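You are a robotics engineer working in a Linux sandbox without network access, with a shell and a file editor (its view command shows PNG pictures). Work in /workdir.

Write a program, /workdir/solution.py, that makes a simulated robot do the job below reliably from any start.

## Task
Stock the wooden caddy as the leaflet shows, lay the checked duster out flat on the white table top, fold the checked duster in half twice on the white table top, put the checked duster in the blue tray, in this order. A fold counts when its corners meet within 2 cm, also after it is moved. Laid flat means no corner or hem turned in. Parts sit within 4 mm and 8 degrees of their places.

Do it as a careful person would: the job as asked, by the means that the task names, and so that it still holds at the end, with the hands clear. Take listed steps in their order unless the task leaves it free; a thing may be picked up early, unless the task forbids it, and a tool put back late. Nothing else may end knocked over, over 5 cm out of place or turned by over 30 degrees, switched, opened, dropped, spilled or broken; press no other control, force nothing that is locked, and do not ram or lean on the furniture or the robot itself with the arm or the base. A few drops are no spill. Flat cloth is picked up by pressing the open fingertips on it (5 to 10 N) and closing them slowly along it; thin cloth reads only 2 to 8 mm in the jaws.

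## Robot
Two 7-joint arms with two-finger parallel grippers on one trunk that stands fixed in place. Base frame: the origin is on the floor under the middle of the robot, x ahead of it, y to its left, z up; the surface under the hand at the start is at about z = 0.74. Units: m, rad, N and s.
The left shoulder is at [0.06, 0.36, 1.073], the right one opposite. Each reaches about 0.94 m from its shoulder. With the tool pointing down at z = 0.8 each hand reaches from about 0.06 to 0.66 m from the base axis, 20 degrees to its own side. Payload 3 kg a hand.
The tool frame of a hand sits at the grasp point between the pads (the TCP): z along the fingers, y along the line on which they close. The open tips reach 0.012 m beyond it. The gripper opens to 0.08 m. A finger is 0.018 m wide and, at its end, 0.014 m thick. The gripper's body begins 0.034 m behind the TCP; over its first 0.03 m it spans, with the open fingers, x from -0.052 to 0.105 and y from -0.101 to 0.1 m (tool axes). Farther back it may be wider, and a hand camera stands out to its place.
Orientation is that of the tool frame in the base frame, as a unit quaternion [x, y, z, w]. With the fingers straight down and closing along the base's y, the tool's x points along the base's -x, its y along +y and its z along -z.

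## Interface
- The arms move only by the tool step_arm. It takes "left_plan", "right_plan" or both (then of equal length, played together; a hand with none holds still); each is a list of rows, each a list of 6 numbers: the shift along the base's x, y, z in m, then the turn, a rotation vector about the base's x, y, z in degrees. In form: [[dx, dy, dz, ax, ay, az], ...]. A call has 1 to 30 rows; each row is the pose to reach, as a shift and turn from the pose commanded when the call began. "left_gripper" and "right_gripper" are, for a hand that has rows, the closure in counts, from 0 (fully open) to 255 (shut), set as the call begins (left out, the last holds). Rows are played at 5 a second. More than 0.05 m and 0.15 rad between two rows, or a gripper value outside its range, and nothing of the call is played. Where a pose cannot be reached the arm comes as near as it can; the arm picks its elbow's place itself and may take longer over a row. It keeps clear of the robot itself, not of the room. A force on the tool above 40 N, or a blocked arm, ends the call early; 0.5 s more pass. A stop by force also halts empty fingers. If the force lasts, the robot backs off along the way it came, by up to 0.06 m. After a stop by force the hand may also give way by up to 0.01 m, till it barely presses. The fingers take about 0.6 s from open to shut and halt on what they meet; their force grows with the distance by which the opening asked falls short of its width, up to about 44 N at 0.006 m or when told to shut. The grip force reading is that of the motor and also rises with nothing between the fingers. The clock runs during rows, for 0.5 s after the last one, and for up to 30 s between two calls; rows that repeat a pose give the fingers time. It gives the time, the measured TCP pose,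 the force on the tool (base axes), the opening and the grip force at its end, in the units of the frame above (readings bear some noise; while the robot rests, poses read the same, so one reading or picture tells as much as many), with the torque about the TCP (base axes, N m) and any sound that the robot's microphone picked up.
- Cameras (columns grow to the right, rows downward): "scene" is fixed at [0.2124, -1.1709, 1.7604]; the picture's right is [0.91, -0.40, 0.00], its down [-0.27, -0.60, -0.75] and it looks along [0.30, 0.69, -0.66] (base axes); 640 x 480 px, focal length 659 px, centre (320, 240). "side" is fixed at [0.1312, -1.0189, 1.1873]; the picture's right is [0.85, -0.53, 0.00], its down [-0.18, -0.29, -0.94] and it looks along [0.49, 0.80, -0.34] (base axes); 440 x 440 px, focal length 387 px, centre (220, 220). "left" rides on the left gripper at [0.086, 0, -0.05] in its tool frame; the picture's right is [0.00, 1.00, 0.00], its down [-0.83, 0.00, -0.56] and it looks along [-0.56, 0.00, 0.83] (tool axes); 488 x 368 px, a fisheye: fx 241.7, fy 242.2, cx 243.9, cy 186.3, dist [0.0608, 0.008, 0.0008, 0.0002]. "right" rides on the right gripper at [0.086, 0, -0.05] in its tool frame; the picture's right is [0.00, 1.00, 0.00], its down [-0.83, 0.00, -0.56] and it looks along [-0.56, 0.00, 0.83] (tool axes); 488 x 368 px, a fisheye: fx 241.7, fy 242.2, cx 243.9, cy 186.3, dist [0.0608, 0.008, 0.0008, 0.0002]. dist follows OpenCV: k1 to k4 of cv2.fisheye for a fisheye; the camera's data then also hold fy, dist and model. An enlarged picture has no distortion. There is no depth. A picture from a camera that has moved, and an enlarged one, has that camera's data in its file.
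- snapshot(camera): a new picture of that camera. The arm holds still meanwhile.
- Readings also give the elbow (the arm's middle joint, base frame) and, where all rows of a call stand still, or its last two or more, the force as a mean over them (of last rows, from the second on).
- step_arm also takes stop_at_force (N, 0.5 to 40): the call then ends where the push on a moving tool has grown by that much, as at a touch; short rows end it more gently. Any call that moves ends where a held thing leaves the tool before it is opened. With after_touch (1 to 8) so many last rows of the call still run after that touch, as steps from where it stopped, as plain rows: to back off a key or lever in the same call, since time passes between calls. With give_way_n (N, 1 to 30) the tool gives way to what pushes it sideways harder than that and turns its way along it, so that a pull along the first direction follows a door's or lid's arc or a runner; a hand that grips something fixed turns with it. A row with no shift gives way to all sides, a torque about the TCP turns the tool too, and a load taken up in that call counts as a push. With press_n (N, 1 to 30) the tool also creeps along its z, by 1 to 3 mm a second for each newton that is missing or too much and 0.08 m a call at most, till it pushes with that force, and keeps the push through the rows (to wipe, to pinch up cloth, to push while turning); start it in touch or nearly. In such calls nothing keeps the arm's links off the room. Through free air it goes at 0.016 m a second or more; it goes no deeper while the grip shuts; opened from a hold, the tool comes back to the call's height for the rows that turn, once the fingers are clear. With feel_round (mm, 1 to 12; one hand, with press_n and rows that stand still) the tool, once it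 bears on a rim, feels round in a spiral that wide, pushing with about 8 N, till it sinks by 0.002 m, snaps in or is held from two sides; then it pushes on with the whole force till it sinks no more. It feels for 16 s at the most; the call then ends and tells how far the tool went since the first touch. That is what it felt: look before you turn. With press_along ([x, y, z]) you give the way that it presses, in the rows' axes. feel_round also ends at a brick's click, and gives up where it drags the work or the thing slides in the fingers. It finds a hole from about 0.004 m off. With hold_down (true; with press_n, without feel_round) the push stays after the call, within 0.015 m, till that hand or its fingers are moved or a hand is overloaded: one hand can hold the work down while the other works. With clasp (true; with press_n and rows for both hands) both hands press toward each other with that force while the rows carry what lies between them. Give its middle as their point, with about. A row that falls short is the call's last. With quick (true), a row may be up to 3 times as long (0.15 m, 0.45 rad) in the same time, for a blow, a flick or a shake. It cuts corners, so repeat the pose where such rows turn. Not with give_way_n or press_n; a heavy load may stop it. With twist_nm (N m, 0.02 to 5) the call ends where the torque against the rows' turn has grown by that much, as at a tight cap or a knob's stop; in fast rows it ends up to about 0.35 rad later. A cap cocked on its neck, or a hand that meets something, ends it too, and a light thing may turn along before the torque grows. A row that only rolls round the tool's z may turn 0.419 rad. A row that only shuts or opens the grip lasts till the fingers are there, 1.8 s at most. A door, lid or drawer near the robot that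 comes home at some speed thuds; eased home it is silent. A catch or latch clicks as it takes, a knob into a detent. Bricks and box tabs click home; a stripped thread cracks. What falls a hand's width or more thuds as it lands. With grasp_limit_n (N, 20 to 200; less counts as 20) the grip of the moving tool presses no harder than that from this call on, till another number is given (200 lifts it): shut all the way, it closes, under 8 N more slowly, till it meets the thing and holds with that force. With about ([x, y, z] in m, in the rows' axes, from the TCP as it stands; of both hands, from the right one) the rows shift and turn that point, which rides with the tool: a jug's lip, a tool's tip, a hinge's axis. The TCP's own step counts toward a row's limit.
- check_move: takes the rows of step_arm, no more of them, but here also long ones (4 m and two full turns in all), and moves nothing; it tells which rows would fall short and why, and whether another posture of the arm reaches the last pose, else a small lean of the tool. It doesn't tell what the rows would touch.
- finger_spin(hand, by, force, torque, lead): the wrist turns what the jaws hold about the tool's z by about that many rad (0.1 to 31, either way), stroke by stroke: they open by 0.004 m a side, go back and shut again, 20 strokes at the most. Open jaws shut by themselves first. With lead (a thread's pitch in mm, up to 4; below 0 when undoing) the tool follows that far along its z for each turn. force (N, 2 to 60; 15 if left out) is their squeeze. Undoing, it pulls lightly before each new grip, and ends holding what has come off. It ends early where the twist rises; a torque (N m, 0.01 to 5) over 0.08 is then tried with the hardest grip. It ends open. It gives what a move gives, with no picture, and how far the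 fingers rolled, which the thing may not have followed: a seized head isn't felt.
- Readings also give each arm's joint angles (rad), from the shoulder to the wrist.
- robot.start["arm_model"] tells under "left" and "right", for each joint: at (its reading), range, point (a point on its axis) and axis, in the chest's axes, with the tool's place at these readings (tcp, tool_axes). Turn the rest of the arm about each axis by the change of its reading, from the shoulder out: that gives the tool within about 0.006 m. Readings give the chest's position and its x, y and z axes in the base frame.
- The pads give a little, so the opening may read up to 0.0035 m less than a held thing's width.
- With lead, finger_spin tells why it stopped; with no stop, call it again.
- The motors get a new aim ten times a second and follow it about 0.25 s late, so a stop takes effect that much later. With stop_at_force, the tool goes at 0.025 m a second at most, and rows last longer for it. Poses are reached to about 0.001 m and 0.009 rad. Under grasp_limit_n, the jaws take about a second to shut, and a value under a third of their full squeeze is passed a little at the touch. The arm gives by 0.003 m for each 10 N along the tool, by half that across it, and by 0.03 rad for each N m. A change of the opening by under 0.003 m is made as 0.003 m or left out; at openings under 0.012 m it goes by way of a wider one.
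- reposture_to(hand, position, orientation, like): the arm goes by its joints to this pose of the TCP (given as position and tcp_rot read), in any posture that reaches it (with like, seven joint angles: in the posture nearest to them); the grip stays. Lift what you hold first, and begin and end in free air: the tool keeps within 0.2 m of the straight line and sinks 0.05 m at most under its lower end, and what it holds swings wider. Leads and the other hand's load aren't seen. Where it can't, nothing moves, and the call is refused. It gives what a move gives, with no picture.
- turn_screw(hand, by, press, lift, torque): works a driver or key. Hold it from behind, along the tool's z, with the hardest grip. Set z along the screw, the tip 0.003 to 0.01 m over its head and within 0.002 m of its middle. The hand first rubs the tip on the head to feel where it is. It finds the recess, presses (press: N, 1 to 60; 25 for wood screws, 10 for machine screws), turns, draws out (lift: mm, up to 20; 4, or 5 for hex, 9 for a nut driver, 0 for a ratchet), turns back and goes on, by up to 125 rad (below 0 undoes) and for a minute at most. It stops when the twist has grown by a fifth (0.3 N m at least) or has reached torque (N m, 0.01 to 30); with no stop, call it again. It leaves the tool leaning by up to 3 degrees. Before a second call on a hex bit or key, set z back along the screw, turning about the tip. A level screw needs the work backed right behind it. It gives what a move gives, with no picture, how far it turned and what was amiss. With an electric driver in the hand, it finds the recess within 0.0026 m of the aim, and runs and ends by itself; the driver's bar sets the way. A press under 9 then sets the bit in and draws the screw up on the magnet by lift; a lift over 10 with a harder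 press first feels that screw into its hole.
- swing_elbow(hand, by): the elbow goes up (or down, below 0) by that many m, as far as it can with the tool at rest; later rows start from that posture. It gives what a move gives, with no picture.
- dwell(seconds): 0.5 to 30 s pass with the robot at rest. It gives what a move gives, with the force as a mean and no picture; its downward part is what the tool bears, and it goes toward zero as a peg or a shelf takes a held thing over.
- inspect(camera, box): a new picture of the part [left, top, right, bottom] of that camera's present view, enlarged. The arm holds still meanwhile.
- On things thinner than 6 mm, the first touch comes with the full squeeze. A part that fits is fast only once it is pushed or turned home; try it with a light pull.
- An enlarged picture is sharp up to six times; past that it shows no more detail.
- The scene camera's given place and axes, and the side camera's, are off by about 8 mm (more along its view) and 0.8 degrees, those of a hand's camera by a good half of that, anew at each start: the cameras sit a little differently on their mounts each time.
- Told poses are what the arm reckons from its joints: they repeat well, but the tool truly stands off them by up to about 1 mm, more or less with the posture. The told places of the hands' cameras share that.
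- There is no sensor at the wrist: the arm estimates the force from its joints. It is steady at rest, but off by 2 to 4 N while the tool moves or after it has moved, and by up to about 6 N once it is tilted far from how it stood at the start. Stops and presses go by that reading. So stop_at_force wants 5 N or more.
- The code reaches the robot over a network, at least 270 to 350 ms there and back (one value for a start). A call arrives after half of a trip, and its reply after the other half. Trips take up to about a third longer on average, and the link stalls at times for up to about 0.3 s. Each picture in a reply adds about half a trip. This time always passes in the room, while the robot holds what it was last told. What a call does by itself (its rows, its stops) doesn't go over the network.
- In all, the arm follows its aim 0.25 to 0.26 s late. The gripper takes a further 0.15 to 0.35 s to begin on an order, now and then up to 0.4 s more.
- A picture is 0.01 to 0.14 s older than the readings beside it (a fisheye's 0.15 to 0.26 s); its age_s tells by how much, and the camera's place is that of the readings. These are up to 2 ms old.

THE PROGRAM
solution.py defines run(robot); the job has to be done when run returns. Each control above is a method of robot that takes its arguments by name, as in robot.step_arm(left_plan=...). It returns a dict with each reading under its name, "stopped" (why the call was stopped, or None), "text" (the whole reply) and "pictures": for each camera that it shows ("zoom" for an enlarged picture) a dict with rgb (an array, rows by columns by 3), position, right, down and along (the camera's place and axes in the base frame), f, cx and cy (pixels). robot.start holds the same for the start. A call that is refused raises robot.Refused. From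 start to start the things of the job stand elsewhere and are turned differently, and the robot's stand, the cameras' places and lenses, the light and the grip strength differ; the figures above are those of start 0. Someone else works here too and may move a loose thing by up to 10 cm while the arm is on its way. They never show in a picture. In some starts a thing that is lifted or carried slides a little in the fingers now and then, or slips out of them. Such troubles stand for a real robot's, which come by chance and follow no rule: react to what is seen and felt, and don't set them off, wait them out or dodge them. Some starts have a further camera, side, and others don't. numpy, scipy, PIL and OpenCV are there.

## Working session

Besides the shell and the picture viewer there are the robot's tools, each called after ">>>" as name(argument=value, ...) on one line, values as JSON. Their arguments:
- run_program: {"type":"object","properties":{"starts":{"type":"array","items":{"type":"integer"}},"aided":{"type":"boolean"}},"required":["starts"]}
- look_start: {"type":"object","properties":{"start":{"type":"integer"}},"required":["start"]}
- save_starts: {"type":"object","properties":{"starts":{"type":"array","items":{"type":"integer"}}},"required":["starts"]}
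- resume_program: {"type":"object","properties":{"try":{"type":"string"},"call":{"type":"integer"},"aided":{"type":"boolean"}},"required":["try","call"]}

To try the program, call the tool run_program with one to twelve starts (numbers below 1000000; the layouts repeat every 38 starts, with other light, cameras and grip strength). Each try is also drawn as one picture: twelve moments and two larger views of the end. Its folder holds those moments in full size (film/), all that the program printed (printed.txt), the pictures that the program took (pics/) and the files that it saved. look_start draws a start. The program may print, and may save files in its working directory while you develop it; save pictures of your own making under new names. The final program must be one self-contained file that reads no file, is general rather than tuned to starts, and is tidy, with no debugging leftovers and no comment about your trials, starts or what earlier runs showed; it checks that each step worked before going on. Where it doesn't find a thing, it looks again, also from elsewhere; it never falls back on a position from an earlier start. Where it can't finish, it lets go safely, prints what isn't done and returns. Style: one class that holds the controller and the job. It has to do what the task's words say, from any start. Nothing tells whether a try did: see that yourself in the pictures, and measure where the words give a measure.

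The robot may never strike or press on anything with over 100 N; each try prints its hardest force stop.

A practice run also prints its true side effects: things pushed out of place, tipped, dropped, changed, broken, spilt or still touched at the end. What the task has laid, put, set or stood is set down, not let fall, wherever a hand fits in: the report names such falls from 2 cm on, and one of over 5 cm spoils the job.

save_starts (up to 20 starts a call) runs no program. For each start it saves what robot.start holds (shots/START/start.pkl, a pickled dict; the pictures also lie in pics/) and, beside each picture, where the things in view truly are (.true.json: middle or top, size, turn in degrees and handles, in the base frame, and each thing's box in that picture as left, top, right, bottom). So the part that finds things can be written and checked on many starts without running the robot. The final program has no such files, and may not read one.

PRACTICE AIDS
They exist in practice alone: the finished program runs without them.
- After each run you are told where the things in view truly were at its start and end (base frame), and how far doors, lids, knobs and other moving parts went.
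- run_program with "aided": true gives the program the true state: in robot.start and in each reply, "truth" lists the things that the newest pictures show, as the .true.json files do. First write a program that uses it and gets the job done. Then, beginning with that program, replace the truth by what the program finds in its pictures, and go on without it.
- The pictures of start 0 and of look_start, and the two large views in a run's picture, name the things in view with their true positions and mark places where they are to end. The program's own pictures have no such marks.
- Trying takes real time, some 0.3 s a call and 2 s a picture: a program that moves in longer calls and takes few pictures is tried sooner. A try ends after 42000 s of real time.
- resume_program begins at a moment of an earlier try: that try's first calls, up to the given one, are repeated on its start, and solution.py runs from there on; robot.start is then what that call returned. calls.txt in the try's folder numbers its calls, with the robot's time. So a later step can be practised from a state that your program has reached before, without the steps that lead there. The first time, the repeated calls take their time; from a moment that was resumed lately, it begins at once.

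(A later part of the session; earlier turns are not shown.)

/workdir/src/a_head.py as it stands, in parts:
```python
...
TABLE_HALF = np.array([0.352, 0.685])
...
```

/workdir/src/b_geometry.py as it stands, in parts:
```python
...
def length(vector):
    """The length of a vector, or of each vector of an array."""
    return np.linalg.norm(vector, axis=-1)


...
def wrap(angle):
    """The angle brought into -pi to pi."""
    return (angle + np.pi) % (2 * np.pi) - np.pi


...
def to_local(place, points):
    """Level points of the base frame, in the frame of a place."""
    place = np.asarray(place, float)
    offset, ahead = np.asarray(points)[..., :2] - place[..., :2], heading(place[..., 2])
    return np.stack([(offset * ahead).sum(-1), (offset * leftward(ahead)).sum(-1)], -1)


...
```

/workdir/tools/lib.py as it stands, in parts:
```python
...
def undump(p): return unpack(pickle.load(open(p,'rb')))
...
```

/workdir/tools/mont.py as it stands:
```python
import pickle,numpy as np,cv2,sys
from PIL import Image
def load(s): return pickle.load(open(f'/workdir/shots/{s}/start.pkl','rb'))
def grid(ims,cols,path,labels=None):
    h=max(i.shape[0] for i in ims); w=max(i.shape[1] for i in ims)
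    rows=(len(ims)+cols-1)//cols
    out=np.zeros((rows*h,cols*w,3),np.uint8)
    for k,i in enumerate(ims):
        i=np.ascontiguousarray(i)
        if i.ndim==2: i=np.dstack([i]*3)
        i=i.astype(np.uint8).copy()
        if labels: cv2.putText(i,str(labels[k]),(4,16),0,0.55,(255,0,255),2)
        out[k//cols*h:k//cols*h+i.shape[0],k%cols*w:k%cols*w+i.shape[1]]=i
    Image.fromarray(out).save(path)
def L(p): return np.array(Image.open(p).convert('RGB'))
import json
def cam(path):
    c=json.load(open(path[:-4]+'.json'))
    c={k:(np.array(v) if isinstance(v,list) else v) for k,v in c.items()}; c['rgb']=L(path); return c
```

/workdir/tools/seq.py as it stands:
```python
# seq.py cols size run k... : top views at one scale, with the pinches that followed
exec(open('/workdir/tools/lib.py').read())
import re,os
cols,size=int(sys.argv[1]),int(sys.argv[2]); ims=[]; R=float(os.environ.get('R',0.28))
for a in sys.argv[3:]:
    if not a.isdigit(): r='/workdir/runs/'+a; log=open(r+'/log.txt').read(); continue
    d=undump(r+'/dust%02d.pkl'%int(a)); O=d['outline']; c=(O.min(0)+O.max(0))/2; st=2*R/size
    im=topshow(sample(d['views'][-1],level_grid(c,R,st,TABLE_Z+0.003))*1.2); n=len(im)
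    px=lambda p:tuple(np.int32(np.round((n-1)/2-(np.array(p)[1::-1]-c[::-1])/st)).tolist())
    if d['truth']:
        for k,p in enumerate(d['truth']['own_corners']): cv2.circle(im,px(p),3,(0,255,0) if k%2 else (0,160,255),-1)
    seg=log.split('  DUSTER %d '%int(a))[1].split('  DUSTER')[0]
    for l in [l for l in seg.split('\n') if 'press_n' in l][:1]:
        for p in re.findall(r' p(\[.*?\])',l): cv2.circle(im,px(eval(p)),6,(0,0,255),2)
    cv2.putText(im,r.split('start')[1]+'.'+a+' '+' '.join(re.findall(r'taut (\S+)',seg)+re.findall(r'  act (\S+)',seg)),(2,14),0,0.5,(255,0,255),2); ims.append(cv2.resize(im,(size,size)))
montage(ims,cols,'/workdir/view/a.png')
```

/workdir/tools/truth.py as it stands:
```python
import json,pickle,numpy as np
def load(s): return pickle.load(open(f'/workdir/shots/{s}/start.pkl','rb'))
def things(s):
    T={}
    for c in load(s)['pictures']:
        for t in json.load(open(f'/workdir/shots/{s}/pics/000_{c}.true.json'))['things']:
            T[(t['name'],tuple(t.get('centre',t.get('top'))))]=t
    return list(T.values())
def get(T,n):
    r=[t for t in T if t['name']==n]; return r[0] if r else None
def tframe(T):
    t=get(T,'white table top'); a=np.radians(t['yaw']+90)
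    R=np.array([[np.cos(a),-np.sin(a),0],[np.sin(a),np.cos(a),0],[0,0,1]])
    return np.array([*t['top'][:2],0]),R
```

```bash
cd /workdir && ls -t dev | tr '\n' ' '; echo; ls runs | sed 's/_start.*//' | uniq -c | awk '{printf "%s:%s ",$2,$1}'; echo; ls runs/028_*; for f in $(ls -tr dev/c*.py | head -4); do echo "== $f"; cut -c1-200 $f | head -40; done
```

```text
hook.py f3.py c22.py states.py c23.py f2.py c21.py c20.py c19.py c18.py c17.py c16.py c15.py c14.py f1.py c13.py c12.py c11.py c10.py c9.py c8.py c7.py c6.py c5.py c4.py c3.py c2.py c1.py r3.py r4.py r2.py r1.py e12.py h.py e11.py e10.py e9.py e8.py e7.py e6.py base.py e5.py kin.py e4.py e3.py cam.py e2.py e1.py 
003:1 004:1 005:2 006:6 007:2 008:1 009:4 010:1 011:1 012:1 013:1 014:1 015:1 016:1 017:6 018:3 019:3 020:10 021:4 022:4 023:6 024:1 025:1 026:1 027:1 028:1 029:1 030:1 031:1 032:1 033:1 034:1 035:1 036:1 037:1 038:1 039:1 040:1 041:1 042:1 043:1 044:1 045:1 046:1 047:1 048:1 049:1 050:1 051:1 052:1 053:1 054:1 055:1 056:8 057:1 058:1 059:1 060:8 061:1 062:1 063:1 064:1 065:1 066:1 067:1 068:1 069:1 070:1 071:1 072:1 073:1 074:12 
calls.txt
film
film.png
log.txt
pics
printed.txt
solution.py
== dev/cam.py
def project(cam, pts):
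    d = np.asarray(pts, float) - cam['position']
    x, y, z = d @ cam['right'], d @ cam['down'], d @ cam['along']
    if 'dist' in cam:
        r = np.maximum(np.hypot(x, y), 1e-9); t = np.arctan2(r, z); k = cam['dist']; t2 = t * t
        s = t * (1 + t2 * (k[0] + t2 * (k[1] + t2 * (k[2] + t2 * k[3])))) / r
    else:
        s = 1 / np.maximum(z, 1e-6)
    return np.stack([cam['cx'] + cam['f'] * x * s, cam['cy'] + cam.get('fy', cam['f']) * y * s], -1)
def ortho(cam, origin, ex, ey, shape, step):
    j, i = np.meshgrid(np.arange(shape[1]), np.arange(shape[0]))
    P = np.asarray(origin) + step * (j[..., None] * np.asarray(ex) + i[..., None] * np.asarray(ey))
    uv = project(cam, P).astype(np.float32)
    return cv2.remap(cam['rgb'], uv[..., 0], uv[..., 1], cv2.INTER_LINEAR)
== dev/c1.py
def fold(job,C,inset,op,press,nxt):
    a,b=(C[0]+C[1])/2,(C[2]+C[3])/2; w=length(a-b); hang=(length(C[0]-C[1])+length(C[2]-C[3]))/4
    holds=[np.array([*(a+b)/2,bearing(a-b)+s*np.pi/2]) for s in (1,-1)]
    P=np.array([[0,w/2-inset,np.pi/2],[0,inset-w/2,np.pi/2]])
    plan,end=job.plan_lay(holds,P,hang,w,0.08,np.array(nxt(hang,w)),op)
    print('pinch',job.pinch(plan,op,press,0.0015))
    for h in plan: job.order('inspect',camera=h,box=[84,48,404,368])
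    job.draw_out(plan,0.04)
    job.look_at(to_base(end,[-hang/2,0]),0.3); D=duster(job)
    return end,hang,w,D
def run(robot):
    job=resume(robot); job.note_hang=lambda:job.order('snapshot',camera='side')
    try:
        for h in HANDS: job.park(h)
        C=duster(job)[:,:2]
        if length(C[0]-C[1])<length(C[1]-C[2]): C=np.roll(C,1,0)
        end,hang,w,D=fold(job,C,0.015,0.048,7,lambda h,w:[[-0.02,0],[0.02-h,0]])
        L=to_local(end,D); l,r=D[L[:,1]>0,:2].mean(0),D[L[:,1]<0,:2].mean(0); n=-leftward(unit(l-r))*(hang-0.003)
        end,hang,w,D=fold(job,np.array([l,r,r+n,l+n]),0.02,0.052,10,lambda h,w:[[-0.03,0]])
        print('spread',spread(D),'END',end,hang,w)
    except Exception: traceback.print_exc(file=sys.stdout)
    dump('state',state(job))
== dev/c2.py
def run(robot):
    job=resume(robot)
    try:
        D=duster(job); end=[ 0.6783,-0.0461,-0.9948]; hang=0.207
        L=to_local(end,D); l,r=D[L[:,1]>0,:2].mean(0),D[L[:,1]<0,:2].mean(0); n=-leftward(unit(l-r))*(hang-0.003); C=np.array([l,r,r+n,l+n]); inset=0.02
        a,b=(C[0]+C[1])/2,(C[2]+C[3])/2; w=length(a-b); hang=(length(C[0]-C[1])+length(C[2]-C[3]))/4
        holds=[np.array([*(a+b)/2,bearing(a-b)+s*np.pi/2]) for s in (1,-1)]
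        P=np.array([[0,w/2-inset,np.pi/2],[0,inset-w/2,np.pi/2]])
        plan,end=job.plan_lay(holds,P,hang,w,0.08,np.array([[-0.03,0]]),0.052)
        layers(job,0.536,'before')
        print('pinch',job.pinch(plan,0.046,10,0.0015)); layers(job,0.536,'pinched')
        job.move({hand: way["path"][2:7] for hand, way in plan.items()}, 0.03, settle=2); layers(job,end[2],'hang')
        for h in plan: job.order('inspect',camera=h,box=[184,168,304,288])
        d=heading(end[2])
        for tilt,up in ((0,0),(0.6,0.012),(0.95,0.048)):
            Rm=Rotation.from_rotvec(tilt*at_height(leftward(d),0)).as_matrix()
            def tl(p,k): return rigid(Rm@p[:3,:3],[*p[:2,3],max(p[2,3],0.762+up)]) if k>0 else p
            job.move({hand: [tl(p,k) for k,p in enumerate(way["path"][7:-1])] for hand, way in plan.items()}, 0.02); layers(job,end[2],'laid %s'%tilt)
            job.order('inspect',camera='left',box=[124,108,364,348])
            if tilt<0.9:
                job.move({hand: [way["path"][9],way["path"][8],way["path"][6]] for hand, way in plan.items()}, 0.03, settle=2); layers(job,end[2],'hang')
        job.set_jaws(plan,0.025); layers(job,end[2],'opened'); job.order('inspect',camera='left',box=[124,108,364,348])
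        job.move({h:[shifted(job.aim[h],0.0,0.03*d),shifted(job.aim[h],0.06,0.05*d)] for h in plan},0.015); layers(job,end[2],'free')
        v=job.look_at(to_base(end,[-hang/2,0]),0.3); job.enlarge(v,at_height(to_base(end,[-hang/2,0]),0.745),0.15)
    except Exception: traceback.print_exc(file=sys.stdout)
    dump('state',state(job))
== dev/c3.py
def run(robot):
    job=resume(robot); job.note_hang=lambda:(job.order('snapshot',camera='side'),layers(job,0,'hang'),job.order('inspect',camera='right',box=[84,48,404,368]))
    try:
        yaw=0.4014; D=layers(job,yaw,'before')
        mid=to_base([*D[3,:2],yaw],[0.0785,-0.103]); inset=0.032; hang=0.157-inset
        hold=np.array([*to_base([*mid,yaw],[0.0785-inset,0]),yaw]); print(mid,hold)
        best=None
        for k in range(4):
            ey=job.tray[2]+k*np.pi/2; ey=yaw+wrap(ey-yaw); half=TRAY_HALF[k%2]
            end=np.array([*to_base([*job.tray[:2],ey],[half-0.022-inset,0]),ey]); drag=2*half-0.022-0.157-0.025
            plan=job.plan_pinches(['right'],[job.lay_track(hold,end,hang,drag,TABLE_Z+0.004,0.06)+[0,0,np.pi/2,0]],0.048)
            print(k,end,drag,plan and plan['right']['cost'])
            if plan and k%2==0 and best is None: best=plan,end
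        plan,end=best
        print('pinch',job.pinch(plan,0.048,10,0.0015)); layers(job,yaw,'pinched'); job.order('inspect',camera='right',box=[84,48,404,368])
        job.draw_out(plan,0.048); layers(job,end[2],'free')
        v=job.look_at(job.tray[:2],0.3); job.enlarge(v,at_height(job.tray,0.745),0.17)
    except Exception: traceback.print_exc(file=sys.stdout)
    dump('state',state(job))
```

```bash
cd /workdir && ls runs/074_start9/pics | grep png | tail -16 | tr '\n' ' '; python3 - <<'E'
exec(open('/workdir/tools/lib.py').read())
F=sorted(glob.glob('/workdir/runs/074_start9/pics/*zoom*.png'))[-11:]
montage([cv2.resize(L(f),(380,380)) for f in F],4,'/workdir/view/a.png')
for r,k in (('074_start9',6),('074_start3',8),('074_start5',8),('074_start6',10),('074_start2',4)):
    d=undump('/workdir/runs/%s/dust%02d.pkl'%(r,k)); D=np.array(d['truth']['own_corners']); print(length(D-np.roll(D,-1,0)),D[:,2])
print(d['truth'])
E
```

```text
337_right.png 338_zoom.png 359_right.png 360_zoom.png 370_zoom.png 373_zoom.png 376_zoom.png 381_zoom.png 384_left.png 385_zoom.png 393_zoom.png 395_zoom.png 397_zoom.png 402_zoom.png 406_left.png 407_zoom.png [0.3021 0.4096 0.3074 0.4117] [0.741 0.747 0.741 0.741]
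[0.3003 0.4069 0.3087 0.4166] [0.741 0.745 0.748 0.741]
[0.2988 0.4079 0.2928 0.4005] [0.741 0.757 0.741 0.741]
[0.2952 0.3989 0.2669 0.3584] [0.747 0.741 0.741 0.746]
[0.3105 0.4099 0.2992 0.414 ] [0.741 0.741 0.741 0.741]
{'name': 'checked duster', 'centre': [0.658, 0.174, 0.742], 'corners': [[0.901, 0.253, 0.741], [0.514, 0.388, 0.741], [0.417, 0.105, 0.741], [0.804, -0.042, 0.741]], 'top_z': 0.754, 'own_corners': [[0.804, -0.042, 0.741], [0.901, 0.253, 0.741], [0.514, 0.388, 0.741], [0.417, 0.105, 0.741]], 'lies_open': 0.98}
```

View /workdir/view/a.png

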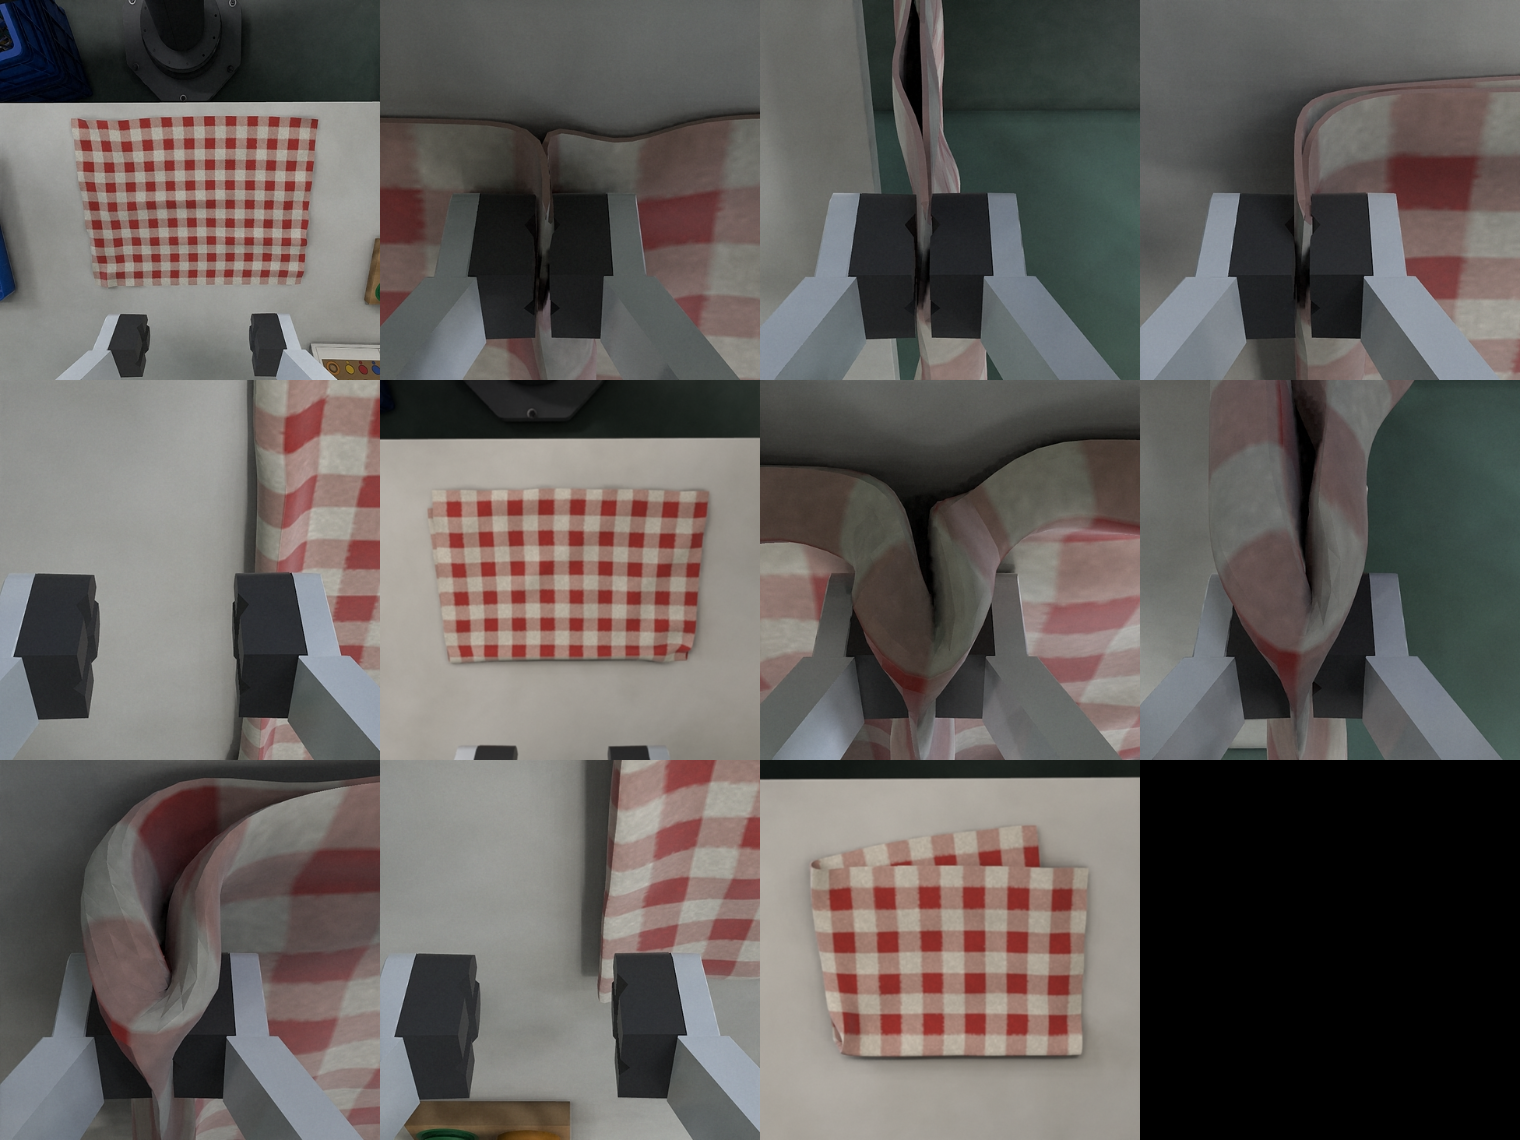

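```bash
cd /workdir && R=0.23 python3 tools/seq.py 2 760 074_start1 7 074_start3 6 074_start13 4 074_start9 7
```

```text
(no output)
```

View /workdir/view/a.png

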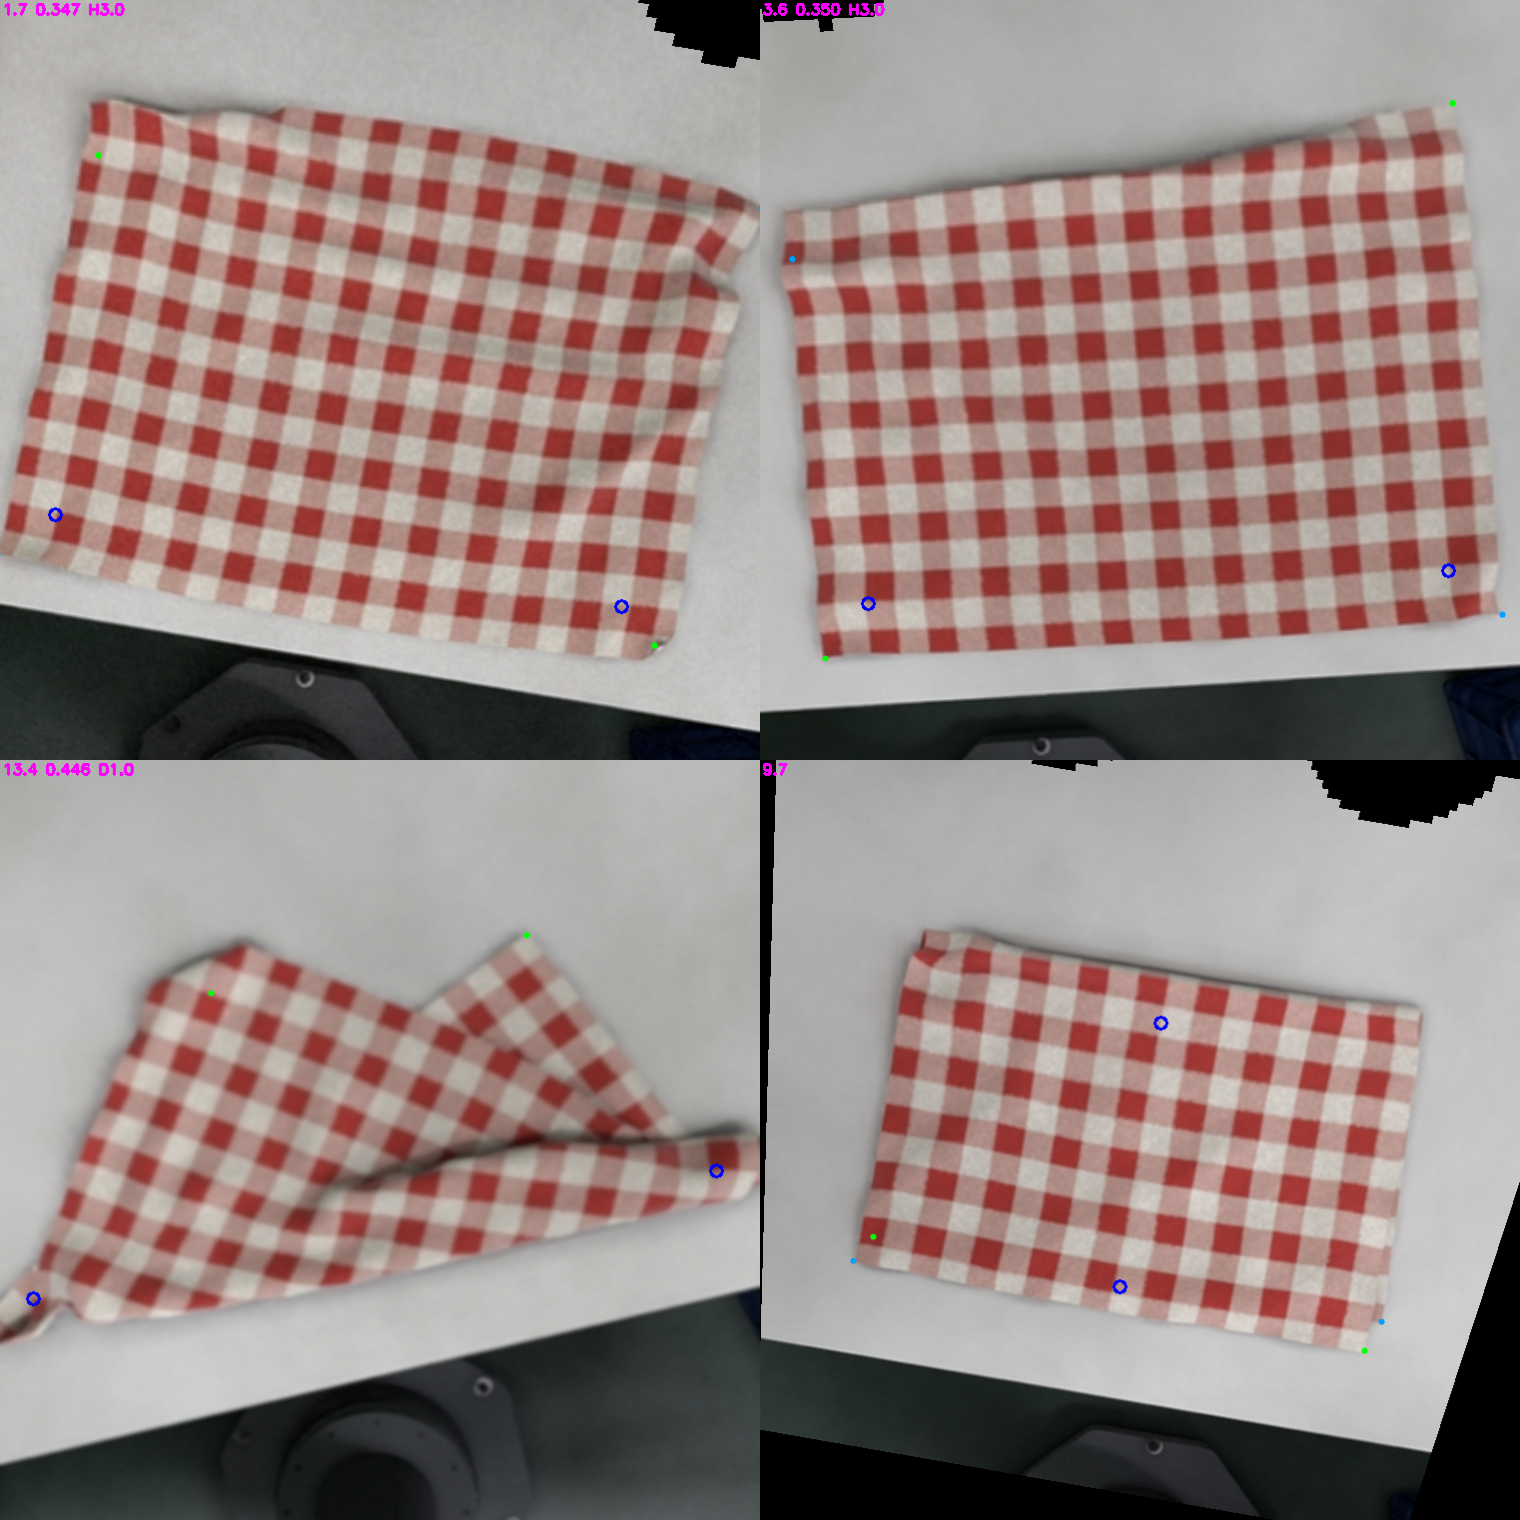

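```bash
cd /workdir && cp -r src src_074 && cat tools/states.py tools/build.sh tools/sub.py tools/zs.py && grep -n "def on_table" -A6 src/*.py && grep -n "def look_at" -A26 src/d_see.py && python3 - <<'E'
exec(open('/workdir/tools/lib.py').read())
for s in range(38):
    T=TR.things(s); t=TR.get(T,'white table top'); p=np.array([*t.get('centre',t.get('top'))[:2],np.radians(t['yaw']+90)]); c=TR.get(T,'wooden caddy'); 
    l=to_local(p,[0,0]); print('%d:e%.2f y%d'%(s,-l[0]-TABLE_HALF[0],np.degrees(wrap(p[2]))),end='  ')
E
```

```text
# usage: states.py runs/xxx[:pklname][@call] ...  -> dev/states.py
import re,base64
exec(open('/workdir/tools/lib.py').read())
S={}
for a in sys.argv[1:]:
    a,_,n=a.partition('@'); a,_,name=a.partition(':'); log=open(a+'/log.txt').read()
    d=pickle.load(open(a+'/%s.pkl'%(name or 'state'),'rb'))
    if 'call' in d: n,d=d['call'],d['state']
    if name=='stocked': n=re.findall(r'STAGE stocked (\d+)',log)[0]
    if n: log=log[:log.find('\n#%d '%(int(n)+1))]; print(a,'call',n)
    key=sum((eval((re.findall(' %s n\\d+ p(\\[.*?\\])'%h,log) or ['[0,0,0]'])[-1]) for h in 'lr'),[])
    S[tuple(key)]=d
open('/workdir/dev/states.py','w').write('STATES=%r\n'%base64.b64encode(pickle.dumps(S)))
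#!/bin/bash
cd /workdir; cat src/[a-y]_*.py "$@" > solution.py; python3 -c "import ast;ast.parse(open('solution.py').read())"
def sub(p,*pairs):
    p='/workdir/src/'+p if '/' not in p else p; s=open(p).read()
    for a,b in zip(pairs[::2],pairs[1::2]):
        assert s.count(a)==1,(p,a,s.count(a)); s=s.replace(a,b)
    open(p,'w').write(s)
def cut(f,a,b,new):
    s=open(f).read(); i=s.index(a); j=s.index(b,i) if b else len(s); open(f,'w').write(s[:i]+new+s[j:])
# zs.py size cols [skip]: all zoom pictures of the last run
exec(open('/workdir/tools/lib.py').read())
import os
r=os.environ.get('R') or sorted(glob.glob('/workdir/runs/*'))[-1]; s=int(sys.argv[1])
F=sorted(glob.glob(r+'/pics/*zoom*.png'),key=lambda f:int(f.split('/')[-1].split('_')[0]))[int(sys.argv[3]) if len(sys.argv)>3 else 0:]
montage([cv2.resize(L(f),(s,s),interpolation=cv2.INTER_AREA) for f in F],int(sys.argv[2]),'/workdir/view/a.png')
src/d_see.py:199:    def on_table(self, depths, widths, yaws):
src/d_see.py-200-        """A raster of places given in the table's frame, in the base frame."""
src/d_see.py-201-        return to_base(self.table, grid(depths, widths, yaws)) + [0, 0, self.table[2]]
src/d_see.py-202-
src/d_see.py-203-    def busiest_spot(self, hand, views):
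src/d_see.py-204-        """The spot in easy reach of a hand about which the views show the most coloured detail."""
src/d_see.py-205-        raster = level_grid(self.table, 0.75, 0.005, TABLE_Z + 0.02)
59:    def look_at(self, target, height, hands=HANDS, margin=0.025, **how):
60-        """A view of a point of the table from the hand camera that gets there best, or None."""
61-        plans = [self.plan({hand: self.viewpoints(hand, target, height, **how)}, margin=margin) for hand in hands]
62-        costs = [plan[hand]["cost"] + length(target[:2] - self.arms[hand]["points"][0, :2]) if plan else np.inf
63-                 for hand, plan in zip(hands, plans)]
64-        for k in np.argsort(costs)[:np.isfinite(costs).sum()]:
65-            with suppress(RuntimeError):
66-                self.take_up(plans[k])
67-                return self.look(hands[k])
68-        return None
69-
70-    @staticmethod
71-    def track_features(views, centre):
72-        """The pixels (views x features, NaN if lost) of small features of the things about a centre."""
73-        step, level = 0.001, TABLE_Z + 0.025
74-        raster = level_grid(centre, 0.26, step, level)
75-        pictures, valid = [], []
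76-        for view in views:
77-            grey = np.log(sample(view, raster)[..., 1] + 15)
78-            seen = np.isfinite(grey)
79-            grey = np.where(seen, grey, np.nanmean(grey))
80-            detail = cv2.GaussianBlur(grey, (0, 0), 1.0) - cv2.GaussianBlur(grey, (0, 0), 8.0)
81-            pictures.append(np.clip(128 + 110 * detail, 0, 255).astype(np.uint8))
82-            valid.append(ndimage.minimum_filter(seen, 25, mode="constant").astype(np.uint8))
83-        first = cv2.goodFeaturesToTrack(pictures[0], 250, 0.02, 8, mask=valid[0], blockSize=9)
84-        if first is None:
85-            raise RuntimeError("the camera shows nothing to take its bearings by")
0:e0.37 y2  1:e0.39 y-9  2:e0.44 y11  3:e0.44 y4  4:e0.41 y2  5:e0.35 y6  6:e0.39 y-11  7:e0.36 y-2  8:e0.48 y-2  9:e0.37 y-9  10:e0.44 y-33  11:e0.42 y-11  12:e0.38 y-8  13:e0.38 y13  14:e0.37 y-13  15:e0.45 y-2  16:e0.33 y-13  17:e0.39 y4  18:e0.32 y4  19:e0.39 y11  20:e0.31 y2  21:e0.39 y-2  22:e0.42 y-6  23:e0.30 y-6  24:e0.33 y-11  25:e0.37 y-15  26:e0.34 y-6  27:e0.40 y11  28:e0.45 y-4  29:e0.32 y-4  30:e0.37 y-9  31:e0.31 y-4  32:e0.39 y4  33:e0.48 y0  34:e0.35 y13  35:e0.40 y11  36:e0.33 y11  37:e0.43 y0  
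```

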